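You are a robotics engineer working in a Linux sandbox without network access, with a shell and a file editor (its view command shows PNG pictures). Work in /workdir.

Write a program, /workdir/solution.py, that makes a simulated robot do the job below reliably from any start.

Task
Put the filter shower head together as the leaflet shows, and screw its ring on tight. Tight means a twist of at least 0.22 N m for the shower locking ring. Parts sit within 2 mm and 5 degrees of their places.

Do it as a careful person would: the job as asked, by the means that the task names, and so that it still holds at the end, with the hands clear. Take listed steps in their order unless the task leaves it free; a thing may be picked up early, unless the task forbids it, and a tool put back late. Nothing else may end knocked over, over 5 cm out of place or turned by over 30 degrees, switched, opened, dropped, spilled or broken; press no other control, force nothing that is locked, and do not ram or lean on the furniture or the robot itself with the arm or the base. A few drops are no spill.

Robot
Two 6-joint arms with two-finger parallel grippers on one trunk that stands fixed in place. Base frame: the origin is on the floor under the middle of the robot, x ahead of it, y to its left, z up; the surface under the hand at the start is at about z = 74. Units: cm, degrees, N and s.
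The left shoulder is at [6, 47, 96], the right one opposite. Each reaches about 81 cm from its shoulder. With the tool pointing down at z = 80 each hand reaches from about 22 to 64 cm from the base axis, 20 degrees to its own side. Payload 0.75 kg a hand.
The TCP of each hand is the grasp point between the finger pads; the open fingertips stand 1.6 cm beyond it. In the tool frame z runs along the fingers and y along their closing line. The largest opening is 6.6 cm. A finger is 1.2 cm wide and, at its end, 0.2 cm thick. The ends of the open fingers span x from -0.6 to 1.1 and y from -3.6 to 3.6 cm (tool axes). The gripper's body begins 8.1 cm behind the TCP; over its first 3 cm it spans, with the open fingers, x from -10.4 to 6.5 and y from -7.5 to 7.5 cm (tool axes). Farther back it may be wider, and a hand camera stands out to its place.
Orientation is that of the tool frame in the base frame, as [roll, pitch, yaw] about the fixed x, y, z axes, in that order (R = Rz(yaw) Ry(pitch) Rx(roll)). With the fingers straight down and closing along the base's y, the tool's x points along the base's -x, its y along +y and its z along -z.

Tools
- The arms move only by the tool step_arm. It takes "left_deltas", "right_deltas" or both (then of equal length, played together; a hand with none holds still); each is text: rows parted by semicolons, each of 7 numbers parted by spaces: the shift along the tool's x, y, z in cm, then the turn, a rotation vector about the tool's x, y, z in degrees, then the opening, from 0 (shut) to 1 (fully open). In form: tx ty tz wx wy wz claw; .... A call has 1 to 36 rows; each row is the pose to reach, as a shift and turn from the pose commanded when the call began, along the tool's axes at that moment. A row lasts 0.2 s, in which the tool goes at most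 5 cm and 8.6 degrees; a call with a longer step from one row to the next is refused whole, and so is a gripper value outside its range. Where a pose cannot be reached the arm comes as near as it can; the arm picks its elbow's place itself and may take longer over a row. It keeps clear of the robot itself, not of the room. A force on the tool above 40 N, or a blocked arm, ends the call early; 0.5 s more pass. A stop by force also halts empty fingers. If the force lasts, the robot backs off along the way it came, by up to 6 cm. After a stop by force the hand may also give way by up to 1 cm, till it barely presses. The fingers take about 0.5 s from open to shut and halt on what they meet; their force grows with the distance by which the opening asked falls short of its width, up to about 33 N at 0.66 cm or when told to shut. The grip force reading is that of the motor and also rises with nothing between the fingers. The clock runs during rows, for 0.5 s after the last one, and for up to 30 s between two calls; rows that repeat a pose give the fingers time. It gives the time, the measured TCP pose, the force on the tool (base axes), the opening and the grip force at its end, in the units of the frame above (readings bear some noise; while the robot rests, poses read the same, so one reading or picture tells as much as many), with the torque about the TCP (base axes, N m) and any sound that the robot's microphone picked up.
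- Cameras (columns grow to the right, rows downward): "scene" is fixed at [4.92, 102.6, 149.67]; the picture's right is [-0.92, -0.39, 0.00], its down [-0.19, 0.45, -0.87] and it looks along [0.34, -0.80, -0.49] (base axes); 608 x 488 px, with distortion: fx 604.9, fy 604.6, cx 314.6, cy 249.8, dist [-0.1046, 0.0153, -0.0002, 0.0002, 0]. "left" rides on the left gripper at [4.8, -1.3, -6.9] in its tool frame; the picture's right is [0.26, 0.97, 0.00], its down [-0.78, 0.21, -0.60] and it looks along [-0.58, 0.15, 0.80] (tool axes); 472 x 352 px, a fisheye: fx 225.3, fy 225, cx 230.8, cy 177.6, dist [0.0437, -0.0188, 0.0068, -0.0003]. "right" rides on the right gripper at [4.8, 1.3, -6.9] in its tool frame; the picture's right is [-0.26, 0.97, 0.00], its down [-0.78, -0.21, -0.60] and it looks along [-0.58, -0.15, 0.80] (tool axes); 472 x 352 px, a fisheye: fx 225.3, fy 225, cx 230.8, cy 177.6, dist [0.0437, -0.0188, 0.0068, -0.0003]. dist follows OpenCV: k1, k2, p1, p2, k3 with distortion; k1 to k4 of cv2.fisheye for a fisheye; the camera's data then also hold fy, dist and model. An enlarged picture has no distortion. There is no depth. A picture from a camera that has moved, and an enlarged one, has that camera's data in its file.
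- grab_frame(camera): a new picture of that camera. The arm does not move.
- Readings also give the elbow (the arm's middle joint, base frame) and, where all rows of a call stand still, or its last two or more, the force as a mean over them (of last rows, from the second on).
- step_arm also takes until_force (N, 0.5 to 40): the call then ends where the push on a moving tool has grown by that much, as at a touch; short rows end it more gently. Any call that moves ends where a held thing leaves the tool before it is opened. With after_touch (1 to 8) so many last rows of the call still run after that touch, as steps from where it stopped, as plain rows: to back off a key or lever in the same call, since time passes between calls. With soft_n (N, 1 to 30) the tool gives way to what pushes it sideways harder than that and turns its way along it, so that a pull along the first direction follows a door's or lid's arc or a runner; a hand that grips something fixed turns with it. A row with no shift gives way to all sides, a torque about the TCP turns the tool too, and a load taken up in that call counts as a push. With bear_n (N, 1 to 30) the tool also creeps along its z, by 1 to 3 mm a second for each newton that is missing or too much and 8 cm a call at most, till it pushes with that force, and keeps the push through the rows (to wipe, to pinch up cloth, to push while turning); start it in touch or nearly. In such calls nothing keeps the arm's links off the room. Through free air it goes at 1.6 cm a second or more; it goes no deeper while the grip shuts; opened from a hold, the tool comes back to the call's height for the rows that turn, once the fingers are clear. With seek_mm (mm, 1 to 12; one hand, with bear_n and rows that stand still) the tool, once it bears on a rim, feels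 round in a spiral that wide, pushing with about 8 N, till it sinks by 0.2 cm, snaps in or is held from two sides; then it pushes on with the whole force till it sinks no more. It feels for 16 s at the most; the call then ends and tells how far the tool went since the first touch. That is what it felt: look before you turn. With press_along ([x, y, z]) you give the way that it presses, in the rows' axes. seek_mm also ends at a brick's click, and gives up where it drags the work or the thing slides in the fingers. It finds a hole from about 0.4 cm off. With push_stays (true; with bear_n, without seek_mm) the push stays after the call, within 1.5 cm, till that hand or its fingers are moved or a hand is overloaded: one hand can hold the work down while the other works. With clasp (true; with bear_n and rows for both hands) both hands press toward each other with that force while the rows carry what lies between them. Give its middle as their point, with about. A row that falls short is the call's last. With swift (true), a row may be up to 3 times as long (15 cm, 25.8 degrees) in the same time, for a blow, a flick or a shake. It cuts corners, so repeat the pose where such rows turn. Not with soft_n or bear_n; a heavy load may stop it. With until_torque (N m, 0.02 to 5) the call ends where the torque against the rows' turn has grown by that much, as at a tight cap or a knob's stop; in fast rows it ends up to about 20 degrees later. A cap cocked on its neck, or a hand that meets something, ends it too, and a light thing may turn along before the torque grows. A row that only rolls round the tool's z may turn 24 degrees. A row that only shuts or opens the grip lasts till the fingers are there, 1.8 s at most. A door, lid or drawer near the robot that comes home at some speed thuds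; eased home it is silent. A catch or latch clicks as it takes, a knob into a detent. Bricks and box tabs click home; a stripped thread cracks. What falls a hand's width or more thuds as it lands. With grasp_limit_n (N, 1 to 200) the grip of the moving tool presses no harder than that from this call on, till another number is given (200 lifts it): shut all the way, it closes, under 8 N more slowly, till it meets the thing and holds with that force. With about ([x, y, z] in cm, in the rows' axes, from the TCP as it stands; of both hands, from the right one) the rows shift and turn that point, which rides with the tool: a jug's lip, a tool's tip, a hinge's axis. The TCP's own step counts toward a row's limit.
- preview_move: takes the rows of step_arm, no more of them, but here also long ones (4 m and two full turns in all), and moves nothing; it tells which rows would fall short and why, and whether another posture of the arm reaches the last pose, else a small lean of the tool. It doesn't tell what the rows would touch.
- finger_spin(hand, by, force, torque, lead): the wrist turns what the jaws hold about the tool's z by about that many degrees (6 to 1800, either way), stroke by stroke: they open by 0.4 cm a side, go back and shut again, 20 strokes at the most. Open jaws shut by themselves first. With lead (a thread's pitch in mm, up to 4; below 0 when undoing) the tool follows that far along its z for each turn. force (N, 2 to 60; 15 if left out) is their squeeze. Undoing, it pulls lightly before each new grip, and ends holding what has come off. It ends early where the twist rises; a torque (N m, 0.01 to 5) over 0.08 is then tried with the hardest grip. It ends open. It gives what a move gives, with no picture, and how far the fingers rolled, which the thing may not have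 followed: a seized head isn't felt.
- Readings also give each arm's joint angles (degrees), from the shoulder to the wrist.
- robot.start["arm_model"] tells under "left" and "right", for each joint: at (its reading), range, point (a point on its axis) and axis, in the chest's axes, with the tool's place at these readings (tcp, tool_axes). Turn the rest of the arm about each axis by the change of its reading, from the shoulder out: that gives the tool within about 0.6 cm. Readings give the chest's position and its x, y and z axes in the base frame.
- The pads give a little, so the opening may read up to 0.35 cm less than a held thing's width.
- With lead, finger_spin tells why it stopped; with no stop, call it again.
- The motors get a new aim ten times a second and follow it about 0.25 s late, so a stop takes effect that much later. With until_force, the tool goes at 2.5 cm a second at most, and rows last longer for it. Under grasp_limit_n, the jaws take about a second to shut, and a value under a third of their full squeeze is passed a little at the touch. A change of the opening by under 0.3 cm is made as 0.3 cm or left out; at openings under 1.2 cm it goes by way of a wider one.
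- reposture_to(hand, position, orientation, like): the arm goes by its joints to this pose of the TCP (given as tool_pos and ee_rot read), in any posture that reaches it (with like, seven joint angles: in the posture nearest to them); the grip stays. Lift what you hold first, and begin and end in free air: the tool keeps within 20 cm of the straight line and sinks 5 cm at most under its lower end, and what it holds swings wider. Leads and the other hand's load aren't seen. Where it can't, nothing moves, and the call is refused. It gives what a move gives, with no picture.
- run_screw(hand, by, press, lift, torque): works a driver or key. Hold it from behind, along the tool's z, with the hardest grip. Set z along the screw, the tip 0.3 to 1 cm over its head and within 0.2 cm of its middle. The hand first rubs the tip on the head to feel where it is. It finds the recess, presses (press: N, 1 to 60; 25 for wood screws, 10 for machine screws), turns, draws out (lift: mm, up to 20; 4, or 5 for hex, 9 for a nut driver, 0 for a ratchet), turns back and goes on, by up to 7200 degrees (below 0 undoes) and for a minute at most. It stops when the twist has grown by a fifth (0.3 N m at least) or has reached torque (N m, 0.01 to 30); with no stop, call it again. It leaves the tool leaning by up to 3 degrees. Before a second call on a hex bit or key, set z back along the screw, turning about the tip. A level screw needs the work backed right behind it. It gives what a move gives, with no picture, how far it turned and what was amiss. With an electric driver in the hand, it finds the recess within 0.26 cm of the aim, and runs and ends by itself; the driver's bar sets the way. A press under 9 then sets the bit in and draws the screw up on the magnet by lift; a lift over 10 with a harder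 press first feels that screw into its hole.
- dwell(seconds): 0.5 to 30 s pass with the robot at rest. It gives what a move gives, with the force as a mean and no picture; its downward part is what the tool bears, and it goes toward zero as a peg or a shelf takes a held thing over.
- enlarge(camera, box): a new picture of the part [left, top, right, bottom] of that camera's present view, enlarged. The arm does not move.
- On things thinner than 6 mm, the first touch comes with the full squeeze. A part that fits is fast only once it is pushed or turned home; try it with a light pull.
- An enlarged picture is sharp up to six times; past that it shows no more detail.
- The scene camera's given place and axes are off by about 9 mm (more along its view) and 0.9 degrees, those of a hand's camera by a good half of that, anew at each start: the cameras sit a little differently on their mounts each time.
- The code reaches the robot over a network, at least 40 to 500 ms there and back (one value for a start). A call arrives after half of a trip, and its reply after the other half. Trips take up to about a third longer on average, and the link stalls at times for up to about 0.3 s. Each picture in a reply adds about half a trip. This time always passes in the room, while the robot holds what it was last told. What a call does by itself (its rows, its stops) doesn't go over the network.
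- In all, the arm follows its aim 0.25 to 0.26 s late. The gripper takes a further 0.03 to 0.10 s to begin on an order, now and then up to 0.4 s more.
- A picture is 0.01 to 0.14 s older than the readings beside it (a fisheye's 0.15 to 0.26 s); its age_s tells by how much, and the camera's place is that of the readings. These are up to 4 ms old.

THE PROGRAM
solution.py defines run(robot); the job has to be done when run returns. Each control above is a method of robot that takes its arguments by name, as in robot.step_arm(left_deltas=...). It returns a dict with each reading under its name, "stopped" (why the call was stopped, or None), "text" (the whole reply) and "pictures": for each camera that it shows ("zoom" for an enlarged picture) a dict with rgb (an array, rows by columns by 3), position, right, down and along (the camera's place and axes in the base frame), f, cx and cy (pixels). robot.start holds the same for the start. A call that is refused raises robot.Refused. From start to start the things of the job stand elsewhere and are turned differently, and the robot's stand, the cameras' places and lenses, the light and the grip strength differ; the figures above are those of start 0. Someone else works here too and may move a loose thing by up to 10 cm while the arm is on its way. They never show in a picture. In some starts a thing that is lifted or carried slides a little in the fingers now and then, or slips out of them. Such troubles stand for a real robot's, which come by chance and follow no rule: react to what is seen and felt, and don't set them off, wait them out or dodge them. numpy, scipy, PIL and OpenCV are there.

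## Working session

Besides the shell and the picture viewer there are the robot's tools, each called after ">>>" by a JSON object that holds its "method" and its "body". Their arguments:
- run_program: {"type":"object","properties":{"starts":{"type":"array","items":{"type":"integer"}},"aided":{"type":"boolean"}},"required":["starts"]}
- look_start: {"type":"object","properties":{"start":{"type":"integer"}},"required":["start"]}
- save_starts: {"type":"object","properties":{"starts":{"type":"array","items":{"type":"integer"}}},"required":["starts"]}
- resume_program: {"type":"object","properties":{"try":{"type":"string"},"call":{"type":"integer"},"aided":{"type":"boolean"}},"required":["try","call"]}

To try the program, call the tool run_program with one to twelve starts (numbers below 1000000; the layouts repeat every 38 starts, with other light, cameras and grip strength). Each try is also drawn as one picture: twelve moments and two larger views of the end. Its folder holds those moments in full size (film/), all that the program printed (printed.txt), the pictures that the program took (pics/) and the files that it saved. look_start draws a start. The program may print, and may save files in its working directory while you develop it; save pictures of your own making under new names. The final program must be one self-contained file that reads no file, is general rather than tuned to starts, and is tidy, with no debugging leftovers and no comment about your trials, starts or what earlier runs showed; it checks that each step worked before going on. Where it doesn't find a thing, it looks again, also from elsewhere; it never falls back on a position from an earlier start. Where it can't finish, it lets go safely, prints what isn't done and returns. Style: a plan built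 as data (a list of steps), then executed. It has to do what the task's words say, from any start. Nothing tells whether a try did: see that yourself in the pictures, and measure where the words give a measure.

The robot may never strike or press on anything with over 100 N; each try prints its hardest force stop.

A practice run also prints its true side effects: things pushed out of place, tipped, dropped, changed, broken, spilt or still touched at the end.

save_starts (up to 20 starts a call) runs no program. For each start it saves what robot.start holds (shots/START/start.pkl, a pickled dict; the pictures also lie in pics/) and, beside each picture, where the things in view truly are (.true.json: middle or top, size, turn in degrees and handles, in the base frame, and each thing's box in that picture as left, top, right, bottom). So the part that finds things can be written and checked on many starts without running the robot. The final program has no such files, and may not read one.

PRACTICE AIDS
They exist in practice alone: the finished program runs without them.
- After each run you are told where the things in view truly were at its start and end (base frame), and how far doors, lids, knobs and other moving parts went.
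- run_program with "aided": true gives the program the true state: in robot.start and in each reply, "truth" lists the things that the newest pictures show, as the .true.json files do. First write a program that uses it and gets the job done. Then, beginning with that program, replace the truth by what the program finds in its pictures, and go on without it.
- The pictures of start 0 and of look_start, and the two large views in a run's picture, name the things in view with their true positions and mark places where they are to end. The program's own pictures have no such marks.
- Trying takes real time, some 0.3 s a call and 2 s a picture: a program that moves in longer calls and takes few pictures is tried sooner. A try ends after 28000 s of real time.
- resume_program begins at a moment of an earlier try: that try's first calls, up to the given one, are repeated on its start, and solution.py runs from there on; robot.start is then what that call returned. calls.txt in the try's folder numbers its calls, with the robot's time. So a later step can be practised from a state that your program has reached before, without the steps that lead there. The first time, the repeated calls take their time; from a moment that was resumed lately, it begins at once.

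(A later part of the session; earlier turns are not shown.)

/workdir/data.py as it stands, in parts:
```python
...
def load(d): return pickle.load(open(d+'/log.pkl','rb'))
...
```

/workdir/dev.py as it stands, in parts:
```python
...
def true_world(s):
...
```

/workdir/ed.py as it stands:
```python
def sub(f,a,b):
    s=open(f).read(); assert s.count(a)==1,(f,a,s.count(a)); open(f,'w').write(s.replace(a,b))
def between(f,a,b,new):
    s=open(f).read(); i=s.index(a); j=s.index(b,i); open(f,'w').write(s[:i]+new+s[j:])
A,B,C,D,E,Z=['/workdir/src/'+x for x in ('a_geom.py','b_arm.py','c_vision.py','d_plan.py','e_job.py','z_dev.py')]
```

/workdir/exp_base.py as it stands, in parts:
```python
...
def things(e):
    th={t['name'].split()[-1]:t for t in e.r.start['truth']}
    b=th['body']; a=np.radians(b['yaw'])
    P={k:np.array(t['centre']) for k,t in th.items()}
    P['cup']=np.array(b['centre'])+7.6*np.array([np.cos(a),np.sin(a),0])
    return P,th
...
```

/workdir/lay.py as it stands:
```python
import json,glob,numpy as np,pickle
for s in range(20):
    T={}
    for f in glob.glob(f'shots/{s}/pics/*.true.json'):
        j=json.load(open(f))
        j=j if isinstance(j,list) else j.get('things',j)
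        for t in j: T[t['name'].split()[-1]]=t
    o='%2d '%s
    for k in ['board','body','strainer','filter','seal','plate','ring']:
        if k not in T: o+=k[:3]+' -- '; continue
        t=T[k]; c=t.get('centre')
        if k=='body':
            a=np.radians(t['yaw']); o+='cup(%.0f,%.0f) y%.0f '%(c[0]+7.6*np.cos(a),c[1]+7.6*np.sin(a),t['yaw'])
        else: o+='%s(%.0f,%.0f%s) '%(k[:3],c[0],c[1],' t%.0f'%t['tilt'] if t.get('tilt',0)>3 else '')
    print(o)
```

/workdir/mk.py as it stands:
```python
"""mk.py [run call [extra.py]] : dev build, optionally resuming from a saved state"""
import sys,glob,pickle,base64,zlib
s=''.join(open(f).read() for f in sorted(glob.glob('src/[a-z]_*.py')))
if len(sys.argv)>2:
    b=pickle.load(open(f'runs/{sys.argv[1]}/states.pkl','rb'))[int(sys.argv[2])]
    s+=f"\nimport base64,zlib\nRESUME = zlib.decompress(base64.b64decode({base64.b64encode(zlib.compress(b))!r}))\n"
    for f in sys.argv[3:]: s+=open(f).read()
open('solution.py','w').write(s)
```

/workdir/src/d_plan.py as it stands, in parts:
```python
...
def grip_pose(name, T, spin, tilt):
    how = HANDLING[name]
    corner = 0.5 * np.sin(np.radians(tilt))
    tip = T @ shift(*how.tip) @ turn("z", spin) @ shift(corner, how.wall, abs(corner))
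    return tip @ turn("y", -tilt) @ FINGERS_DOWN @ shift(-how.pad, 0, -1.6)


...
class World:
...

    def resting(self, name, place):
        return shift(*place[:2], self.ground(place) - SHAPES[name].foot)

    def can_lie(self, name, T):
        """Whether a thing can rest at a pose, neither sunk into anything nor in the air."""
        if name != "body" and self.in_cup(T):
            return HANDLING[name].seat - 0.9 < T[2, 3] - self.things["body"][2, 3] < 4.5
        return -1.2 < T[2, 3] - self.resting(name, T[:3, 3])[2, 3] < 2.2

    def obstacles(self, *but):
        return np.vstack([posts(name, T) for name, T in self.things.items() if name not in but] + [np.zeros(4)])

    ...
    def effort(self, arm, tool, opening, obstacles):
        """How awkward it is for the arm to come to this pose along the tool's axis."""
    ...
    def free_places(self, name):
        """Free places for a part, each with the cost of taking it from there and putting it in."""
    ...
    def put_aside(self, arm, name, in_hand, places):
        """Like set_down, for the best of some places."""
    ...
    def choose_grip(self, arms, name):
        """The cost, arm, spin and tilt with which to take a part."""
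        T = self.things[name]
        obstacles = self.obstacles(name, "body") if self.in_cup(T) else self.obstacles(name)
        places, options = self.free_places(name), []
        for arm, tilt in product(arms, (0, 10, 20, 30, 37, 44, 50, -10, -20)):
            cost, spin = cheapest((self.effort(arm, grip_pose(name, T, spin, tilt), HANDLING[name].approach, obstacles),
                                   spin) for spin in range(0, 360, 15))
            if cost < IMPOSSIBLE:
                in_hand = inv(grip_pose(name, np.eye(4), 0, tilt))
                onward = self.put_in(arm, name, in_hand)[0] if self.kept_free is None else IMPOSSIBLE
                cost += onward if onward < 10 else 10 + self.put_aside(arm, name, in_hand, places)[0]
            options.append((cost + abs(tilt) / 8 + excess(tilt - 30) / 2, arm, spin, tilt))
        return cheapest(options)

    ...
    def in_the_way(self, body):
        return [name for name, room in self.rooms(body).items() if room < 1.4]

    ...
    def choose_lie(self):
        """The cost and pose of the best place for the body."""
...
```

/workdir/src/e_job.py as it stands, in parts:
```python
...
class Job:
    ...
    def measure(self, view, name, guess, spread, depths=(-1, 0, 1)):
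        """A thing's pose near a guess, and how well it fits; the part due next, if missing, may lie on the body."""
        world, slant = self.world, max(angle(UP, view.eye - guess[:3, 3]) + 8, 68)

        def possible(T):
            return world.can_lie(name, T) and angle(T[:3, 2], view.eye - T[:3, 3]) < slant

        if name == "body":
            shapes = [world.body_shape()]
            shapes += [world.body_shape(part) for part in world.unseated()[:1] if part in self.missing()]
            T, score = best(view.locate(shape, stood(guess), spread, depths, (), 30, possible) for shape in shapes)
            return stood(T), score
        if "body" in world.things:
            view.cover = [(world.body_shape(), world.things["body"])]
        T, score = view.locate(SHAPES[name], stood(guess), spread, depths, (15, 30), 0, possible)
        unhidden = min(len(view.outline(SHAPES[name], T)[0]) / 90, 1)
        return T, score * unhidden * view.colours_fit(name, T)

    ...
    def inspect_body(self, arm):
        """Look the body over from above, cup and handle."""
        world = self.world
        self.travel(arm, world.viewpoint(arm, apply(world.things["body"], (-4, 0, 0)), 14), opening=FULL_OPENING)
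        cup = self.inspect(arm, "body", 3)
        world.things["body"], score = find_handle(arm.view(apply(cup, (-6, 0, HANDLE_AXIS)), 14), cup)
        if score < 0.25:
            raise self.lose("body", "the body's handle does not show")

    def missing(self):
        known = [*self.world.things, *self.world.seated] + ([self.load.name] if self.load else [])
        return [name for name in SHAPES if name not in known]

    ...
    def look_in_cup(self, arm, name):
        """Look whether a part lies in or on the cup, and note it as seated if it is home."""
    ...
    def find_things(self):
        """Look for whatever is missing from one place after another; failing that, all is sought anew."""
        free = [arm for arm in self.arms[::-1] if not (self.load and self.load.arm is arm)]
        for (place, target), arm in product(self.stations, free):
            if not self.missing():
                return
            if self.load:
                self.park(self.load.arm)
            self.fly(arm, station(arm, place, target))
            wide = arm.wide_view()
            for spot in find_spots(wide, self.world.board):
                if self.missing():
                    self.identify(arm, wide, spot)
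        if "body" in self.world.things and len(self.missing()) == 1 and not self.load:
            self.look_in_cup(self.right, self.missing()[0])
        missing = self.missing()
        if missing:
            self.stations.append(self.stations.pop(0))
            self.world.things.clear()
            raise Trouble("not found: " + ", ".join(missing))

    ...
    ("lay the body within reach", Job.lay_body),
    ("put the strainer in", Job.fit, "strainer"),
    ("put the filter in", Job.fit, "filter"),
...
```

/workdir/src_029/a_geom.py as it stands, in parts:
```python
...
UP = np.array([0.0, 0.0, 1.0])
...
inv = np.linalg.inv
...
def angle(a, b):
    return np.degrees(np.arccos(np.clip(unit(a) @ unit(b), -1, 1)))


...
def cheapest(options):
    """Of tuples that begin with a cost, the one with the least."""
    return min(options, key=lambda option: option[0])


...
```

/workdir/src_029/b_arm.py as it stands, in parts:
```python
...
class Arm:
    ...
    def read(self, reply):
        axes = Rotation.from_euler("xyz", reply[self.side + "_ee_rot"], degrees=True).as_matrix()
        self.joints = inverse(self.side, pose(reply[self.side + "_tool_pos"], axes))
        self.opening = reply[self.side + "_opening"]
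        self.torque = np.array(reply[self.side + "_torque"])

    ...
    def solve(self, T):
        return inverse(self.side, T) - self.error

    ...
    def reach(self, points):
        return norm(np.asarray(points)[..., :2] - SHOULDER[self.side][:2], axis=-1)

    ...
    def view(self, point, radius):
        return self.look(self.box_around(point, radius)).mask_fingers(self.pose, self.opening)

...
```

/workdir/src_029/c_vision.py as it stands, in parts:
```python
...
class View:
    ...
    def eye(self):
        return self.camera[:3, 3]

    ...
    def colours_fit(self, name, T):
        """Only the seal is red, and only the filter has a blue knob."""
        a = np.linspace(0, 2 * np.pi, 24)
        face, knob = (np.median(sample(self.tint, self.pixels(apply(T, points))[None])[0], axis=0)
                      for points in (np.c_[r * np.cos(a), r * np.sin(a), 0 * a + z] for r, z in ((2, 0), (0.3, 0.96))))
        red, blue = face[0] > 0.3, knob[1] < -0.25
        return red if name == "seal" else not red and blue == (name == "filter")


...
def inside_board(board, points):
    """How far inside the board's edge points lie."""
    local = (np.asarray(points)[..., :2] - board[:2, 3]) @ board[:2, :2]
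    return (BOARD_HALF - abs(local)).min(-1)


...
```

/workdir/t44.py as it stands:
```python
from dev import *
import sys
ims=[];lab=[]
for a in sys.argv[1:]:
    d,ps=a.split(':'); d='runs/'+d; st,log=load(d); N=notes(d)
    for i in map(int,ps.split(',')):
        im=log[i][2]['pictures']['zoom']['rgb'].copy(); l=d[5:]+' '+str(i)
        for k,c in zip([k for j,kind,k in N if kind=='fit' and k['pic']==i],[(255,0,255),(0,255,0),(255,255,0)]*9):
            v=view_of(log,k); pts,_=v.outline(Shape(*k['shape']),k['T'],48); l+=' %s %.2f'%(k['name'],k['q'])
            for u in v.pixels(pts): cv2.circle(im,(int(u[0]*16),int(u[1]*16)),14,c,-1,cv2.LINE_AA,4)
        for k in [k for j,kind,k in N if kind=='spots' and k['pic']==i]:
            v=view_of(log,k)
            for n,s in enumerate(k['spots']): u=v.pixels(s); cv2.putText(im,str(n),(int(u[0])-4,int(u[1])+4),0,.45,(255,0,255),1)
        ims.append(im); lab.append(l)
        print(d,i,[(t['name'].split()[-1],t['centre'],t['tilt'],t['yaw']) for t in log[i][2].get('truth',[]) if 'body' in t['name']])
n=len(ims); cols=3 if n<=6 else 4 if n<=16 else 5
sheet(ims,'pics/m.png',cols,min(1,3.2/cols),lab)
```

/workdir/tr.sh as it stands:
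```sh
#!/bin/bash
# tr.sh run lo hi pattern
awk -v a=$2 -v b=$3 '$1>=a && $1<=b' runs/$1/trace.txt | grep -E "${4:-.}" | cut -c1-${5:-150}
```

```bash
cd /workdir && tail -12 runs/032_start30/calls.txt; python3 - <<'EOF'
import glob,json,cv2,numpy as np
fs=sorted(glob.glob('runs/032_start30/pics/*_zoom.png'))
for f in fs[-4:]:
    j=json.load(open(f[:-3]+'json')); print(f[-12:],{k:j[k] for k in ('position','along')})
n=10; S=150; ims=[]
for f in fs[:70]:
    im=cv2.resize(cv2.imread(f),(S,S),interpolation=cv2.INTER_AREA); cv2.putText(im,f.split('/')[-1][:3],(3,14),0,.5,(255,0,255),1); ims.append(im)
cv2.imwrite('pics/cs.png',np.vstack([np.hstack(ims[i:i+n]) for i in range(0,len(ims),n)]))
EOF
```

```text
592 549.9 s enlarge
593 550.3 s enlarge
594 553.3 s step_arm
595 558.2 s step_arm
596 558.3 s enlarge
597 559.6 s step_arm
598 559.8 s enlarge
599 561.6 s step_arm
600 562.9 s step_arm
601 564.2 s step_arm
602 565.5 s step_arm
603 566.9 s step_arm
639_zoom.png {'position': [26.63, 16.96, 111.63], 'along': [0.3743, -0.3261, -0.8681]}
640_zoom.png {'position': [26.64, 16.96, 111.63], 'along': [0.3743, -0.3261, -0.868]}
643_zoom.png {'position': [45.04, 13.13, 92.55], 'along': [0.0683, -0.0799, -0.9945]}
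645_zoom.png {'position': [45.0, 13.13, 93.43], 'along': [0.0702, -0.0775, -0.9945]}
```

View /workdir/pics/cs.png

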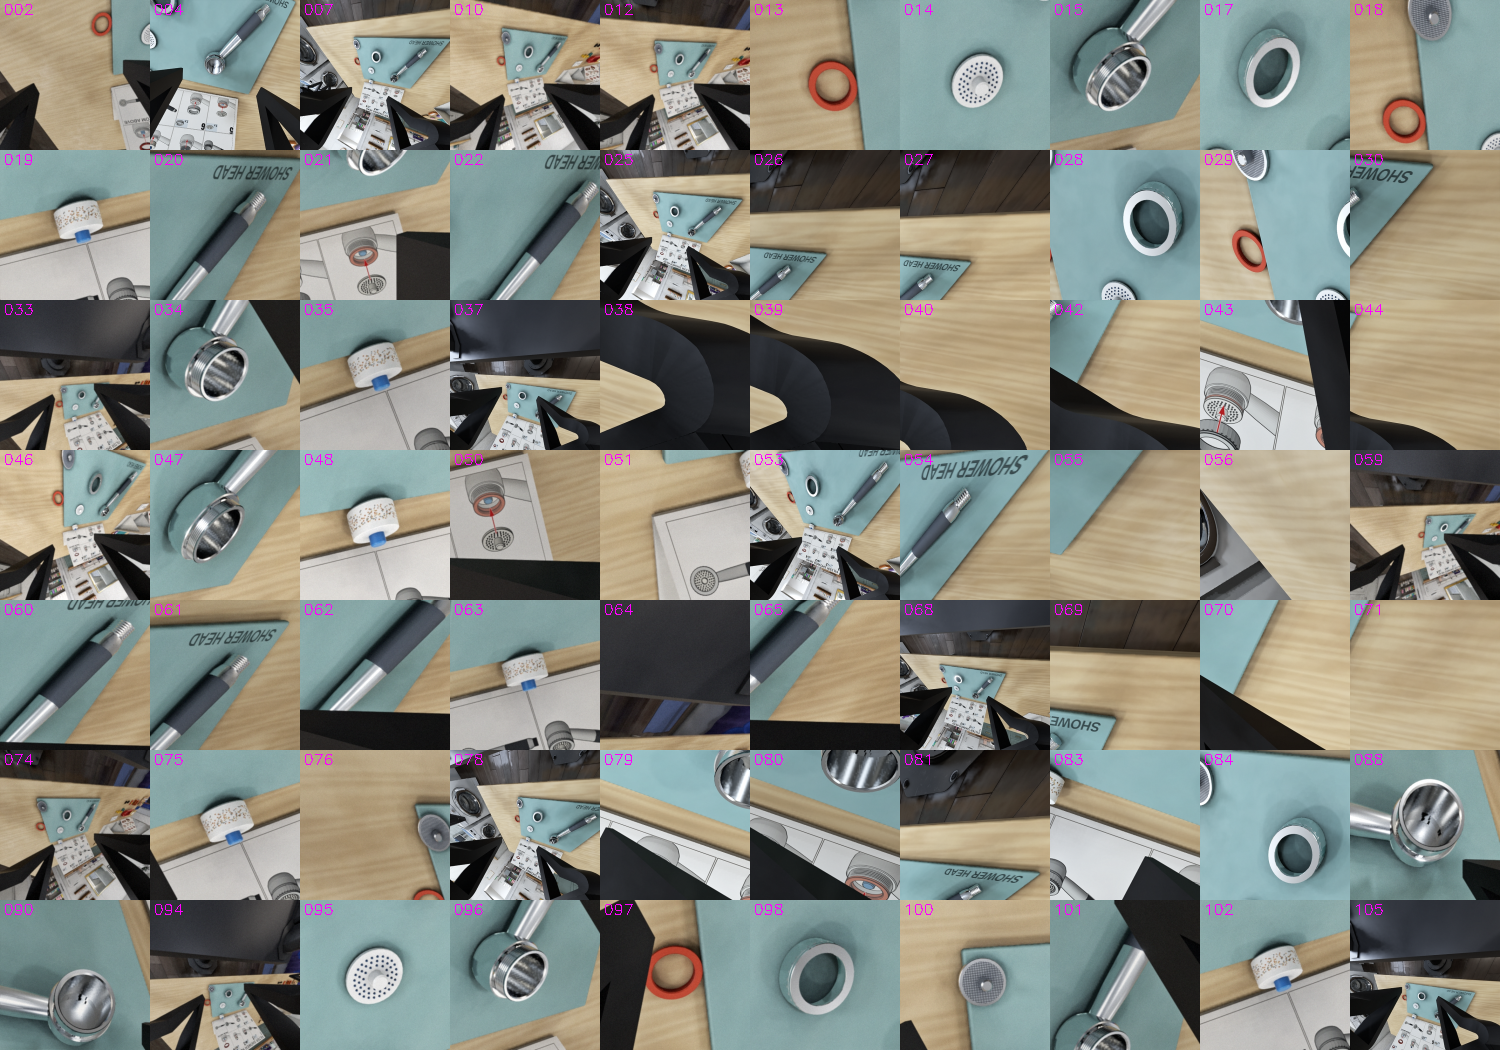

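>>> {"method": "save_starts", "body": {"starts": [20,21,22,23,24,25,26,27,28,29,30,31]}}

```text
shots/20: start.pkl, pics/000_scene.true.json, pics/000_right.true.json, pics/000_left.true.json
shots/21: start.pkl, pics/000_scene.true.json, pics/000_right.true.json, pics/000_left.true.json
shots/22: start.pkl, pics/000_scene.true.json, pics/000_right.true.json, pics/000_left.true.json
shots/23: start.pkl, pics/000_scene.true.json, pics/000_right.true.json, pics/000_left.true.json
shots/24: start.pkl, pics/000_scene.true.json, pics/000_right.true.json, pics/000_left.true.json
shots/25: start.pkl, pics/000_scene.true.json, pics/000_right.true.json, pics/000_left.true.json
shots/26: start.pkl, pics/000_scene.true.json, pics/000_right.true.json, pics/000_left.true.json
shots/27: start.pkl, pics/000_scene.true.json, pics/000_right.true.json, pics/000_left.true.json
shots/28: start.pkl, pics/000_scene.true.json, pics/000_right.true.json, pics/000_left.true.json
shots/29: start.pkl, pics/000_scene.true.json, pics/000_right.true.json, pics/000_left.true.json
shots/30: start.pkl, pics/000_scene.true.json, pics/000_right.true.json, pics/000_left.true.json
shots/31: start.pkl, pics/000_scene.true.json, pics/000_right.true.json, pics/000_left.true.json
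```

```bash
cd /workdir && sed -i 's/range(20)/range(20,32)/' lay.py && python3 lay.py; python3 - <<'EOF'
import json,glob
for f in glob.glob('shots/30/pics/*.true.json'):
    for t in json.load(open(f))['things']:
        if any(k in t['name'] for k in('filter','leaflet','board')): print(f[-20:],{k:v for k,v in t.items() if k!='box'})
print(open('runs/032_start30/pics/019_zoom.json').read())
EOF
python3 - <<'EOF'
import cv2,numpy as np
ims=[cv2.resize(cv2.imread(f'/workdir/runs/032_start30/pics/{i:03d}_zoom.png'),(470,470)) for i in (19,35,48)]
cv2.imwrite('/workdir/pics/cs.png',np.hstack(ims))
EOF
```

```text
20 boa(41,8) cup(42,8) y-67 str(32,-9) fil(52,26) sea(52,-5) pla(40,-17) rin(34,1) 
21 boa(50,5) cup(51,5) y-60 str(35,-3 t18) fil(57,24) sea(60,0) pla(49,-11) rin(44,-3) 
22 boa(42,-2) cup(35,1) y-93 str(52,1) fil(53,16) sea(28,-13) pla(53,-19) rin(35,-9) 
23 boa(40,5) cup(41,5) y-61 str(52,-19) fil(44,-10) sea(51,-3) pla(36,-13) rin(34,-3) 
24 boa(45,4) cup(46,4) y-61 str(34,-14) fil(54,10) sea(55,20) pla(58,-14) rin(39,-4) 
25 boa(41,1) cup(42,1) y-67 str(28,-20) fil(53,11) sea(53,-4) pla(53,-18) rin(34,-6) 
26 boa(46,2) cup(43,18) y98 str(48,-24) fil(53,-1) sea(31,3 t30) pla(55,-14) rin(39,-6) 
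27 boa(47,-2) cup(48,-2) y-67 str(48,-13) fil(58,2) sea(58,-14) pla(50,-22) rin(40,-9) 
28 boa(43,14) cup(44,14) y-65 str(43,-2) fil(52,5) sea(33,-6) pla(45,-9 t30) rin(36,6) 
29 boa(45,0) cup(46,0) y-60 str(31,-17 t24) fil(53,15) sea(58,-10) pla(43,-18) rin(39,-8) 
30 boa(45,11) cup(50,18) y-31 str(34,-9) fil(60,-3 t32) sea(44,-13) pla(49,-1) rin(39,4) 
31 boa(43,2) cup(44,2) y-65 str(30,-6) fil(47,-14) sea(54,-25) pla(53,4) rin(39,-8) 
/000_scene.true.json {'name': 'bead filter', 'centre': [60.1, -2.6, 76.4], 'size': [4.2, 4.2, 3.2], 'yaw': -177.0, 'tilt': 32, 'foot_top_z': [73.8, 78.9]}
/000_scene.true.json {'name': 'green work board', 'centre': [45.4, 11.3, 74.6], 'size': [44.0, 28.0, 1.2], 'yaw': -92.0, 'tilt': 0, 'foot_top_z': [74.0, 75.2]}
/000_right.true.json {'name': 'bead filter', 'centre': [60.1, -2.6, 76.4], 'size': [4.2, 4.2, 3.2], 'yaw': -177.0, 'tilt': 32, 'foot_top_z': [73.8, 78.9]}
/000_right.true.json {'name': 'green work board', 'centre': [45.4, 11.3, 74.6], 'size': [44.0, 28.0, 1.2], 'yaw': -92.0, 'tilt': 0, 'foot_top_z': [74.0, 75.2]}
s/000_left.true.json {'name': 'bead filter', 'centre': [60.1, -2.6, 76.4], 'size': [4.2, 4.2, 3.2], 'yaw': -177.0, 'tilt': 32, 'foot_top_z': [73.8, 78.9]}
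s/000_left.true.json {'name': 'green work board', 'centre': [45.4, 11.3, 74.6], 'size': [44.0, 28.0, 1.2], 'yaw': -92.0, 'tilt': 0, 'foot_top_z': [74.0, 75.2]}
{"position": [22.08, -18.25, 113.24], "right": [-0.0424, 0.9216, 0.3857], "down": [0.5554, -0.2992, 0.7759], "along": [0.8305, 0.2471, -0.4992], "f": 1760.8, "cx": 337.6, "cy": 754.5, "age_s": 0.185}
```

View /workdir/pics/cs.png

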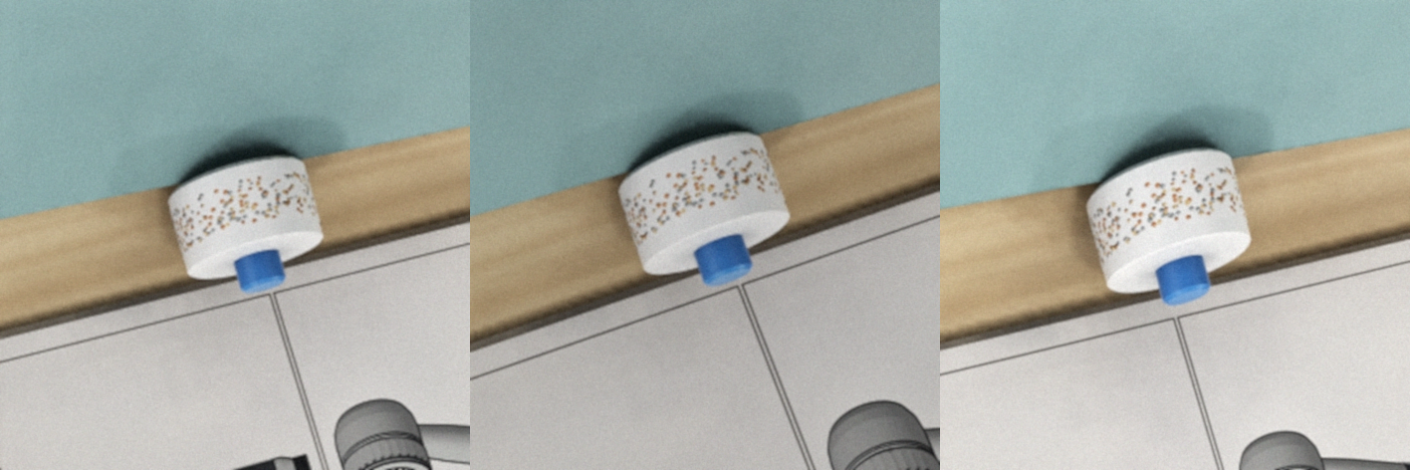

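```bash
cd /workdir && cp -r src src_032 && cat > e9.py <<'EOF'
from ed import *
sub(E,'''        world, slant = self.world, max(angle(UP, view.eye - guess[:3, 3]) + 8, 68)

        def possible(T):
            return world.can_lie(name, T) and angle(T[:3, 2], view.eye - T[:3, 3]) < slant
''','''        world = self.world

        def possible(T):
            edge_on = angle(T[:3, 2], view.eye - T[:3, 3]) > 68
            return world.can_lie(name, T) and not (edge_on and angle(T[:3, 2], UP) > world.lean_at(T[:3, 3]))
''')
sub(D,'''    def resting(self, name, place):''','''    def lean_at(self, point):
        """How far a thing can lean by itself at a place; on the board's edge it may tip over toward the table."""
        return 42 if -3.5 < inside_board(self.board, point) < 1 else 8

    def resting(self, name, place):''')
sub(D,'(0, 10, 20, 30, 37, 44, 50, -10, -20)','(0, 10, 20, 30, 37, 44, 50, 56, 62, -10, -20)')
sub(C,'((2, 0), (0.3, 0.96))','((2, 0), (0.25, 0.7))')
sub(E,'''            self.look_in_cup(self.right, self.missing()[0])''','''            cup = self.world.things["body"][:3, 3]
            self.look_in_cup(min(self.arms, key=lambda arm: arm.reach(cup)), self.missing()[0])''')
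EOF
python3 e9.py && cat > t47.py <<'EOF'
from dev import *
w,arms,th=true_world(30)
c,t=w.choose_lie(); print(c,t[:3,3],w.in_the_way(t)); w.things['body']=t; w.things.pop('strainer'); w.things['ring']=w.resting('ring',np.array([48,22.,0]))
T=w.things['filter']; ob=w.obstacles('filter'); print(T)
for arm in arms:
  for tilt in (50,56,62,68):
    for step in (15,5):
      c,s=cheapest((w.effort(arm,grip_pose('filter',T,s,tilt),3,ob),s) for s in range(0,360,step))
      tool=grip_pose('filter',T,s,tilt)
      print(arm.side,tilt,round(c,1),s,arm.solve(tool),round(angle(tool[:3,2],-UP)))
    in_hand=inv(grip_pose('filter',np.eye(4),0,tilt))
    c,P=w.put_aside(arm,'filter',in_hand,w.free_places('filter'))
    print('    down',round(c,1),P[:3,3],arm.solve(P@inv(in_hand)))
EOF
python3 t47.py
```

```text
9.35688794555623 [35.95 -1.38 79.8 ] ['ring']
[[ 0.85  0.01  0.53 60.1 ]
 [ 0.01  1.   -0.02 -2.6 ]
 [-0.53  0.02  0.85 77.04]
 [ 0.    0.    0.    1.  ]]
left 50 185.5 315 [-36.42  78.64  11.97 -22.96  65.47   4.25] 33
left 50 184.8 320 [-37.58  78.22  11.97 -18.2   65.39  -2.06] 30
    down 1.8 [50.97 13.11 77.42] [ -53.31   61.63   53.75   50.35   79.89 -114.75]
left 56 166.6 315 [-36.64  79.52  11.97 -23.57  58.59   4.67] 37
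left 56 165.9 320 [-37.93  79.05  11.97 -17.9   58.49  -2.27] 35
    down 1.8 [50.97 13.11 77.42] [ -54.66   64.33   51.83   55.43   83.01 -116.94]
left 62 149.4 315 [-36.95  80.64  11.97 -24.34  51.47   5.24] 42
left 62 148.6 320 [-38.37  80.12  11.97 -17.54  51.34  -2.56] 40
    down 2.1 [50.97 13.11 77.42] [ -55.82   67.37   49.45   60.34   86.34 -118.56]
left 68 108.0 315 [-37.35  72.06  32.03 -31.15  35.17  13.57] 47
left 68 107.0 320 [-38.88  71.35  32.33 -21.25  34.23   2.38] 45
    down 2.8 [37.95 27.07 77.42] [ -4.23  47.14 101.27 -57.13  83.8  151.67]
right 50 151.2 30 [35.75 77.74 11.97 12.17 65.78 10.44] 27
right 50 150.0 35 [34.52 78.12 11.97 16.93 65.23  4.08] 30
    down 1.1 [46.47 13.26 77.42] [ 50.98  65.38  45.98  42.21  27.66 -54.76]
right 56 107.8 30 [36.32 69.69 29.88 11.94 50.1   9.31] 32
right 56 105.2 35 [34.95 69.13 31.91 18.58 48.68  0.75] 34
    down 1.8 [43.37 10.37 77.42] [ 46.98  60.15  60.67  73.29  36.19 -97.15]
right 62 2.1 30 [36.97 63.28 45.02 12.01 35.5   8.57] 37
right 62 1.4 20 [39.9  65.73 38.5  -4.38 42.27 28.63] 34
    down 4.2 [42.84 -4.62 77.42] [  29.77   59.32   66.8    66.64   74.1  -122.86]
right 68 1.3 15 [ 42.33  63.72  44.45 -18.82  36.71  44.39] 38
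right 68 1.0 10 [ 43.72  66.76  37.82 -23.25  43.95  49.91] 37
    down 4.9 [42.84 -4.62 77.42] [  28.74   62.11   65.43   71.54   77.76 -125.79]
```

```bash
cd /workdir && python3 mk.py && python3 -c "import solution;print('ok')"
```

```text
ok
```

>>> {"method": "run_program", "body": {"starts": [30,68,106,47], "aided": true}}

```text
start 30: the program ran to its end; ended at 460 s after 273 calls; force stops 0; side effects: none; picture: runs/034_start30/film.png
truly, at the start (base frame, cm): hand shower body middle [43.6, 22.0, 77.5], turned -31.0 degrees; mesh strainer middle [33.6, -9.0, 76.1], turned -12.0 degrees; bead filter middle [60.1, -2.6, 76.4], turned -177.0 degrees; shower seal middle [43.6, -13.2, 74.4], turned 121.0 degrees; spray plate middle [48.6, -1.1, 76.1], turned -7.0 degrees; shower locking ring middle [38.7, 4.0, 76.2], turned -92.0 degrees; green work board middle [45.4, 11.3, 74.6], turned -92.0 degrees
truly, at the end (base frame, cm): hand shower body middle [36.7, 5.6, 77.5], turned -93.0 degrees; mesh strainer middle [36.4, -2.0, 76.7], turned 2.0 degrees; shower seal middle [36.4, -2.0, 79.7], turned 104.0 degrees; spray plate middle [36.3, -2.0, 80.6], turned -5.0 degrees; shower locking ring middle [36.3, -2.0, 79.7], turned -127.0 degrees; green work board middle [45.4, 11.3, 74.6], turned -92.0 degrees
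Could not put the filter in: the right arm was stopped: stopped in row 14 (right hand): the held thing left the tool; the commanded pose is now the measured one
Could not put the locking ring on: the ring has caught on the way down

start 68: the program ran to its end; ended at 827 s after 767 calls; force stops 0; side effects: none; picture: runs/034_start68/film.png
truly, at the start (base frame, cm): hand shower body middle [43.6, 22.0, 77.5], turned -31.0 degrees; mesh strainer middle [33.6, -9.0, 76.1], turned -12.0 degrees; bead filter middle [60.1, -2.6, 76.4], turned -177.0 degrees; shower seal middle [43.6, -13.2, 74.4], turned 121.0 degrees; spray plate middle [48.6, -1.1, 76.1], turned -7.0 degrees; shower locking ring middle [38.7, 4.0, 76.2], turned -92.0 degrees; green work board middle [45.4, 11.3, 74.6], turned -92.0 degrees; shower head leaflet middle [73.4, 9.0, 87.3], turned -89.0 degrees
truly, at the end (base frame, cm): hand shower body middle [29.1, -1.4, 76.7], turned 10.0 degrees; mesh strainer middle [36.6, -0.5, 77.6], turned 96.0 degrees; shower seal middle [35.9, 1.2, 79.9], turned -163.0 degrees; spray plate middle [48.6, -1.1, 76.1], turned -7.0 degrees; shower locking ring middle [45.2, 7.4, 76.2], turned -92.0 degrees; green work board middle [45.4, 11.3, 74.6], turned -92.0 degrees
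Could not put the seal in: the seal is not seated
Could not put the seal in: the seal is not seated
Could not find the body and the parts: not found: seal
Could not find the body and the parts: not found: seal, body
Could not find the body and the parts: not found: seal, body
Could not find the body and the parts: not found: seal, body
Could not find the body and the parts: not found: seal, body
Could not find the body and the parts: not found: seal, body
Could not find the body and the parts: not found: seal, body
Could not find the body and the parts: not found: seal, body
Not done: the seal is not in place; the plate is not in place; the ring is not in place; the ring is not tight

start 106: the program ran to its end; ended at 517 s after 325 calls; force stops 0; side effects: none; picture: runs/034_start106/film.png
truly, at the start (base frame, cm): hand shower body middle [43.6, 22.0, 77.5], turned -31.0 degrees; mesh strainer middle [33.6, -9.0, 76.1], turned -12.0 degrees; bead filter middle [60.1, -2.6, 76.4], turned -177.0 degrees; shower seal middle [43.6, -13.2, 74.4], turned 121.0 degrees; spray plate middle [48.6, -1.1, 76.1], turned -7.0 degrees; shower locking ring middle [38.7, 4.0, 76.2], turned -92.0 degrees; green work board middle [45.4, 11.3, 74.6], turned -92.0 degrees
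truly, at the end (base frame, cm): hand shower body middle [36.2, 5.8, 77.5], turned -88.0 degrees; mesh strainer middle [36.4, -1.8, 76.7], turned 7.0 degrees; shower seal middle [36.4, -1.8, 79.7], turned 100.0 degrees; spray plate middle [36.5, -1.8, 80.6], turned 2.0 degrees; shower locking ring middle [36.4, -1.8, 79.7], turned -109.0 degrees; green work board middle [45.4, 11.3, 74.6], turned -92.0 degrees
Could not put the seal in: the seal is not seated
Could not put the locking ring on: the ring has caught on the way down
Could not put the locking ring on: the ring has caught on the way down

start 47: the program ran to its end; ended at 425 s after 232 calls; force stops 0; side effects: none; picture: runs/034_start47/film.png
truly, at the start (base frame, cm): hand shower body middle [40.7, 14.0, 77.5], turned 5.0 degrees; mesh strainer middle [37.1, -10.3, 75.8], turned -33.0 degrees; bead filter middle [52.3, 28.2, 76.8], turned -174.0 degrees; shower seal middle [56.8, 14.8, 75.6], turned -12.0 degrees; spray plate middle [50.7, -7.6, 76.1], turned -92.0 degrees; shower locking ring middle [43.7, 3.4, 76.2], turned 2.0 degrees; green work board middle [43.8, 12.3, 74.6], turned -91.0 degrees
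truly, at the end (base frame, cm): hand shower body middle [35.3, 5.8, 77.5], turned -82.0 degrees; mesh strainer middle [36.3, -1.8, 76.7], turned 36.0 degrees; bead filter middle [36.3, -1.7, 77.9], turned 131.0 degrees; spray plate middle [36.4, -1.7, 80.6], turned -83.0 degrees; shower locking ring middle [36.3, -1.7, 79.7], turned -41.0 degrees; green work board middle [43.8, 12.3, 74.6], turned -91.0 degrees
```

```bash
cd /workdir; ./tr.sh 034_start68 0 260 'TROUBLE|SEAT|STIR|PUTDOWN|LIE|choose|DONE|TRUTH|OPENED|grip' 200 | tail -48
```

```text
 36   53.8 PUTDOWN
 36   53.8 choose body left (0, 0)
 39   56.1 choose body left (0, 0)
 48   70.4    grip left 0.0 -> 2.35 33.1
 52   83.1    grip left 3.45 -> 3.43 0.1
 53   83.1 OPENED bo[36.4, 6.3]/0/79.8/-90
 55   86.3 PUTDOWN
 58   87.8 DONE lay the body within reach from call 17
 58   87.8 choose strainer right (45, 0)
 61   96.4 choose strainer right (45, 0)
 68  107.9    grip right 0.0 -> 0.88 22.0
 80  127.2    grip right 1.98 -> 1.97 0.0
 81  127.2 OPENED bo[36.4, 6.3]/0/79.8/-90 st[36.4, -1.3]/0/77.7/3
 85  131.9 SEAT strainer True
 85  131.9 TRUTH bo[36.4, 6.3]/0/79.8/-91 st[36.4, -1.3]/0/77.7/3 fi[60.1, -2.6]/32/78.9/-178 se[43.6, -13.2]/0/74.8/121 pl[48.6, -1.1]/0/77.0/-7 ri[45.2, 7.4]/0/77.1/-92
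 85  131.9 DONE put the strainer in from call 59
 85  131.9 choose filter right (30, 62)
 87  135.5 choose filter right (30, 62)
 94  147.1    grip right 0.0 -> 1.26 19.3
 99  158.9    grip right 2.36 -> 2.35 0.1
101  161.6 PUTDOWN
101  161.6 choose filter right (315, 0)
103  166.8 choose filter right (315, 0)
108  175.4    grip right 0.0 -> 1.26 19.5
120  195.2    grip right 2.36 -> 2.38 0.1
121  195.2 OPENED bo[36.4, 6.3]/0/79.8/-91 fi[36.3, -1.4]/0/79.5/-72
125  199.9 SEAT filter True
125  199.9 TRUTH bo[36.4, 6.3]/0/79.8/-91 st[36.3, -1.3]/0/77.7/3 fi[36.3, -1.4]/0/79.5/-72 se[43.6, -13.2]/0/74.8/121 pl[48.6, -1.1]/0/77.0/-7 ri[45.2, 7.4]/0/77.1/-92
125  199.9 DONE put the filter in from call 86
125  199.9 choose seal right (75, 0)
127  203.7 choose seal right (75, 0)
135  216.6    grip right 0.0 -> 0.71 23.6
148  235.1    grip right 1.81 -> 1.8 0.1
149  235.1 OPENED bo[36.4, 6.3]/0/79.8/-91 se[36.2, -1.5]/7/80.8/104
155  241.9 SEAT seal False
155  241.9 TRUTH bo[36.4, 6.3]/0/79.8/-91 st[36.3, -1.3]/0/77.7/3 fi[36.3, -1.4]/0/79.5/-72 se[36.2, -1.5]/7/80.8/104 pl[48.6, -1.1]/0/77.0/-7 ri[45.2, 7.4]/0/77.1/-92
155  241.9 TROUBLE the seal is not seated
155  241.9 choose seal left (45, 0)
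158  249.9 choose seal left (45, 0)
163  263.1    grip left 0.0 -> 0.68 26.3
173  279.8    grip left 1.75 -> 1.77 0.0
174  279.8 OPENED bo[29.1, -1.4]/39/82.3/10 se[35.9, 1.2]/39/82.0/-163
180  286.9 SEAT seal False
180  286.9 TRUTH bo[29.1, -1.4]/39/82.3/10 st[36.6, -0.5]/39/80.0/96 fi[36.3, 0.1]/39/81.2/27 se[35.9, 1.2]/39/82.0/-163 pl[48.6, -1.1]/0/77.0/-7 ri[45.2, 7.4]/0/77.1/-92
180  286.9 TROUBLE the seal is not seated
244  349.7 SEAT seal False
244  349.7 TRUTH bo[29.1, -1.4]/39/82.3/10 st[36.6, -0.5]/39/80.0/96 fi[36.3, 0.1]/39/81.2/27 se[35.9, 1.2]/39/82.0/-163 pl[48.6, -1.1]/0/77.0/-7 ri[45.2, 7.4]/0/77.1/-92
244  349.7 TROUBLE not found: seal
```

View /workdir/runs/034_start68/film.png

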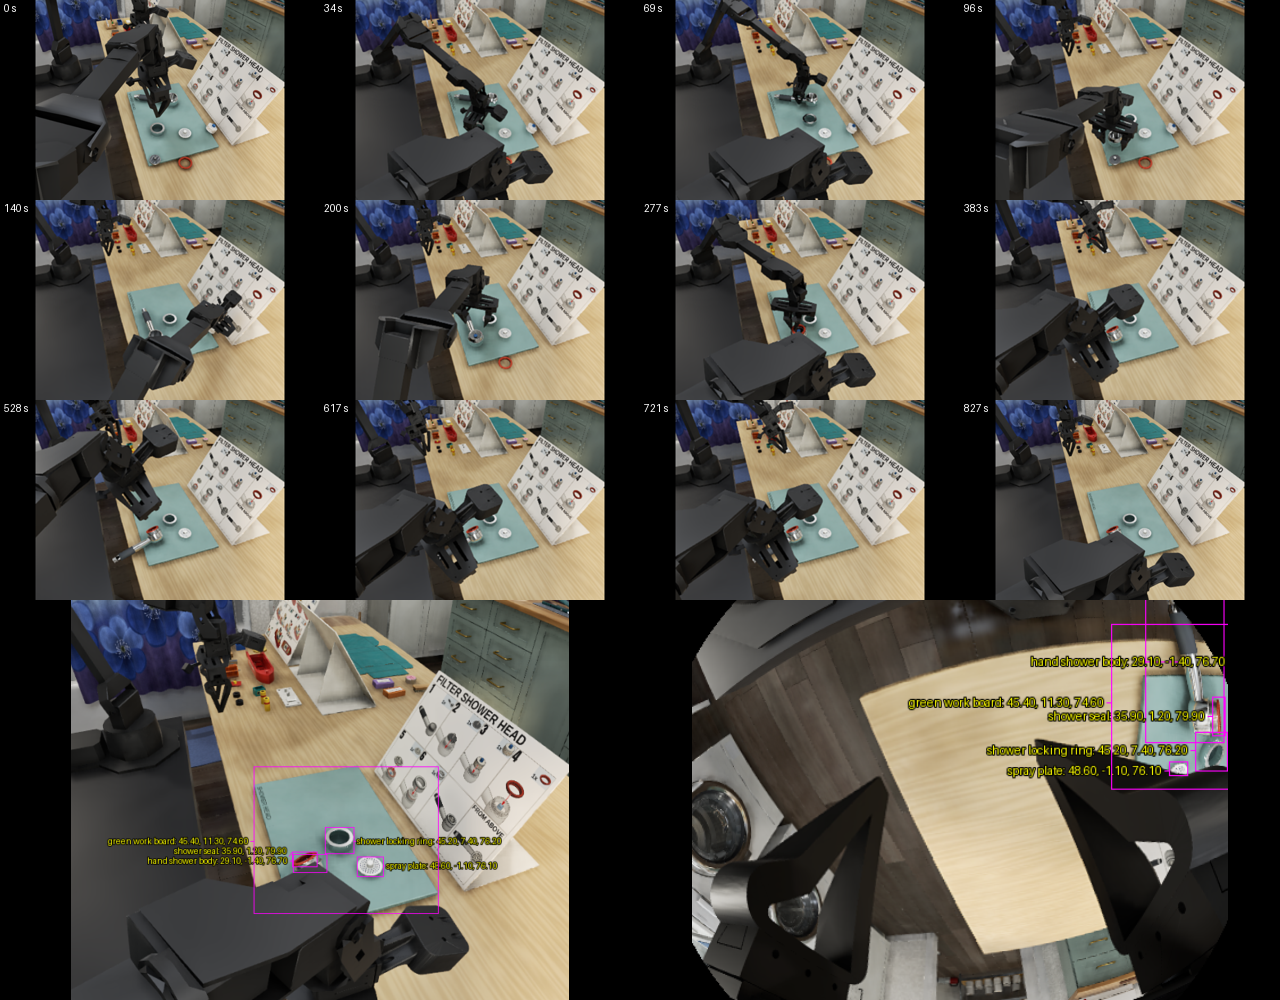

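```bash
cd /workdir && ./tr.sh 034_start68 155 180 '' 200; python3 t44.py 034_start68:$(./tr.sh 034_start68 155 178 'fit' | awk '{print $1}' | uniq | tr '\n' ',' | sed 's/,$//'),174
```

```text
155  241.9    fit seal 0.83 [36.74 -1.81 80.38] [4.7 5.3] moved [-0.2  -0.18  0.34]
155  241.9 SEAT seal False
155  241.9 TRUTH bo[36.4, 6.3]/0/79.8/-91 st[36.3, -1.3]/0/77.7/3 fi[36.3, -1.4]/0/79.5/-72 se[36.2, -1.5]/7/80.8/104 pl[48.6, -1.1]/0/77.0/-7 ri[45.2, 7.4]/0/77.1/-92
155  241.9 TROUBLE the seal is not seated
155  241.9 choose seal left (45, 0)
156  246.6       move r [ 28. -36.  98.] miss [-0.24 -0.02 -0.28] q [ 25. -20. 126.   4.  74.  25.] 
157  249.9       move l [39.2  0.3 89.2] miss [-0.19 -0.21  0.92] q [-51.  51.  42.  -9.  88.  -7.] 
158  249.9    fit seal 0.92 [36.54 -1.51 80.28] [4.3 6.6] moved [-0.2   0.31 -0.1 ]
158  249.9 choose seal left (45, 0)
159  252.9       move l [38.6  0.3 84.6] miss [ 0.14 -0.15  0.59] q [-52.  50.  53.  -9.  77.  -5.] 
160  252.9    fit seal 0.87 [36.53 -1.54 80.3 ] [4.1 5.9] moved [-0.01 -0.04  0.02]
161  254.9       move l [38.5  0.1 83.6] miss [-0.18  0.11 -0.5 ] q [-52.  50.  52.  -9.  76.  -6.] 
162  257.0       move l [38.3 -0.2 81.1] miss [-0.01 -0.   -0.02] q [-52.  53.  53.  -9.  74.  -7.] 
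163  263.1    grip left 0.0 -> 0.68 26.3
164  264.8       move l [38.3 -0.1 83.5] miss [ 0.18 -0.24  0.74] q [-52.  51.  53.  -9.  76.  -7.] [4.6, -5.0, -9.6]
165  266.5       move l [38.7 -0.3 85.7] miss [ 0.21 -0.04  0.32] q [-55.  54.  43.  -2.  86. -11.] 
166  266.5    fit seal 0.89 [36.64 -1.41 84.48] [0.6 1.9] moved [-0.08  0.17  0.06]
166  266.5    held seal [ 0.44 -2.13  0.88] [1.6 2. ]
166  266.5    fit stack 0.28 [36.95 -2.56 81.68] [0. 0.] moved [ 0.01 -0.92  1.93]
166  266.5 ALIGN seal [-1.14 -0.32  2.8 ] 2.02 bo[36.8, 6.1]/2/84.3/-94 se[36.3, -1.4]/1/84.6/100
167  272.1       move l [35.4 -1.1 86.2] miss [ 0.05 -0.17  0.79] q [ -57.   51.   48.   -4.   85. -117.] 
168  272.1    fit seal 0.9 [36.89 -2.38 84.48] [-0.7 -1. ] moved [0.   0.   0.01]
168  272.1    held seal [ 0.43 -2.12  0.86] [2.2 2.5]
168  272.1    fit stack 0.3 [37.8  -1.77 81.69] [-0. -0.] moved [0.85 0.78 0.01]
168  272.1 ALIGN seal [ 0.62 -0.91  2.79] 1.18 bo[29.1, -3.5]/4/84.3/11 se[36.5, -2.3]/1/84.6/-156
169  274.6       move l [36.2 -0.3 83.7] miss [-0.17  0.06 -0.6 ] q [ -55.   51.   50.   -5.   82. -116.] 
170  276.1       move l [36.2 -0.3 83.7] miss [0.06 0.   0.03] q [ -56.   51.   51.   -5.   80. -116.] 
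171  277.4       move l [36.2 -0.3 83.7] miss [ 0.05 -0.01  0.04] q [ -56.   51.   51.   -5.   81. -116.] 
171  277.4 LOW [ 0.05 -0.01  0.06]
172  277.4    fit seal 0.91 [37.74 -1.76 82.74] [-0.2  0.3] moved [-0.   -0.    0.01]
172  277.4    held seal [ 0.44 -2.12  0.85] [2.3 2.7]
172  277.4    fit stack 0.52 [37.91 -1.69 81.99] [-0.1 -0.1] moved [0.11 0.08 0.31]
172  277.4 ALIGN seal [ 0.08 -0.16  0.75] 0.35 bo[30.0, -3.0]/4/82.5/11 se[37.4, -1.7]/1/82.8/-155
173  279.8    grip left 1.75 -> 1.77 0.0
174  279.8 OPENED bo[29.1, -1.4]/39/82.3/10 se[35.9, 1.2]/39/82.0/-163
175  281.5       move l [36.2 -0.3 86.5] miss [ 0.02  0.09 -0.38] q [ -56.   49.   48.   -5.   85. -116.] [1.3, -1.0, -6.7]
176  282.8       move l [36.2 -0.3 87.8] miss [-0.06  0.05 -0.49] q [ -56.   49.   47.   -5.   87. -116.] 
177  284.5       move l [37.  -0.6 88.5] miss [-0.04 -0.05 -0.2 ] q [ -56.   39.   65.   -2.   66. -121.] 
178  284.5    fit seal 0.25 [36.47 -0.36 83.79] [-2.7  4.7] moved [-1.33  1.41  1.8 ]
179  286.9       move l [36.7 -0.  91.5] miss [0.   0.09 0.03] q [ -56.   36.   65.   -2.   69. -121.] 
180  286.9    fit seal 0.29 [36.31  0.12 81.53] [-2.1 -1.7] moved [-1.48  1.9  -0.46]
180  286.9 SEAT seal False
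180  286.9 TRUTH bo[29.1, -1.4]/39/82.3/10 st[36.6, -0.5]/39/80.0/96 fi[36.3, 0.1]/39/81.2/27 se[35.9, 1.2]/39/82.0/-163 pl[48.6, -1.1]/0/77.0/-7 ri[45.2, 7.4]/0/77.1/-92
180  286.9 TROUBLE the seal is not seated
runs/034_start68 155 [('body', [36.4, 6.3, 77.5], 0, -91.0)]
runs/034_start68 158 [('body', [36.4, 6.3, 77.5], 0, -91.0)]
runs/034_start68 160 [('body', [36.4, 6.3, 77.5], 0, -91.0)]
runs/034_start68 166 [('body', [36.8, 6.1, 81.7], 2, -94.0)]
runs/034_start68 168 [('body', [29.1, -3.5, 81.7], 4, 11.0)]
runs/034_start68 172 [('body', [30.0, -3.0, 79.9], 4, 11.0)]
runs/034_start68 178 [('body', [29.1, -1.4, 76.7], 39, 10.0)]
runs/034_start68 174 [('body', [29.1, -1.4, 76.7], 39, 10.0)]
```

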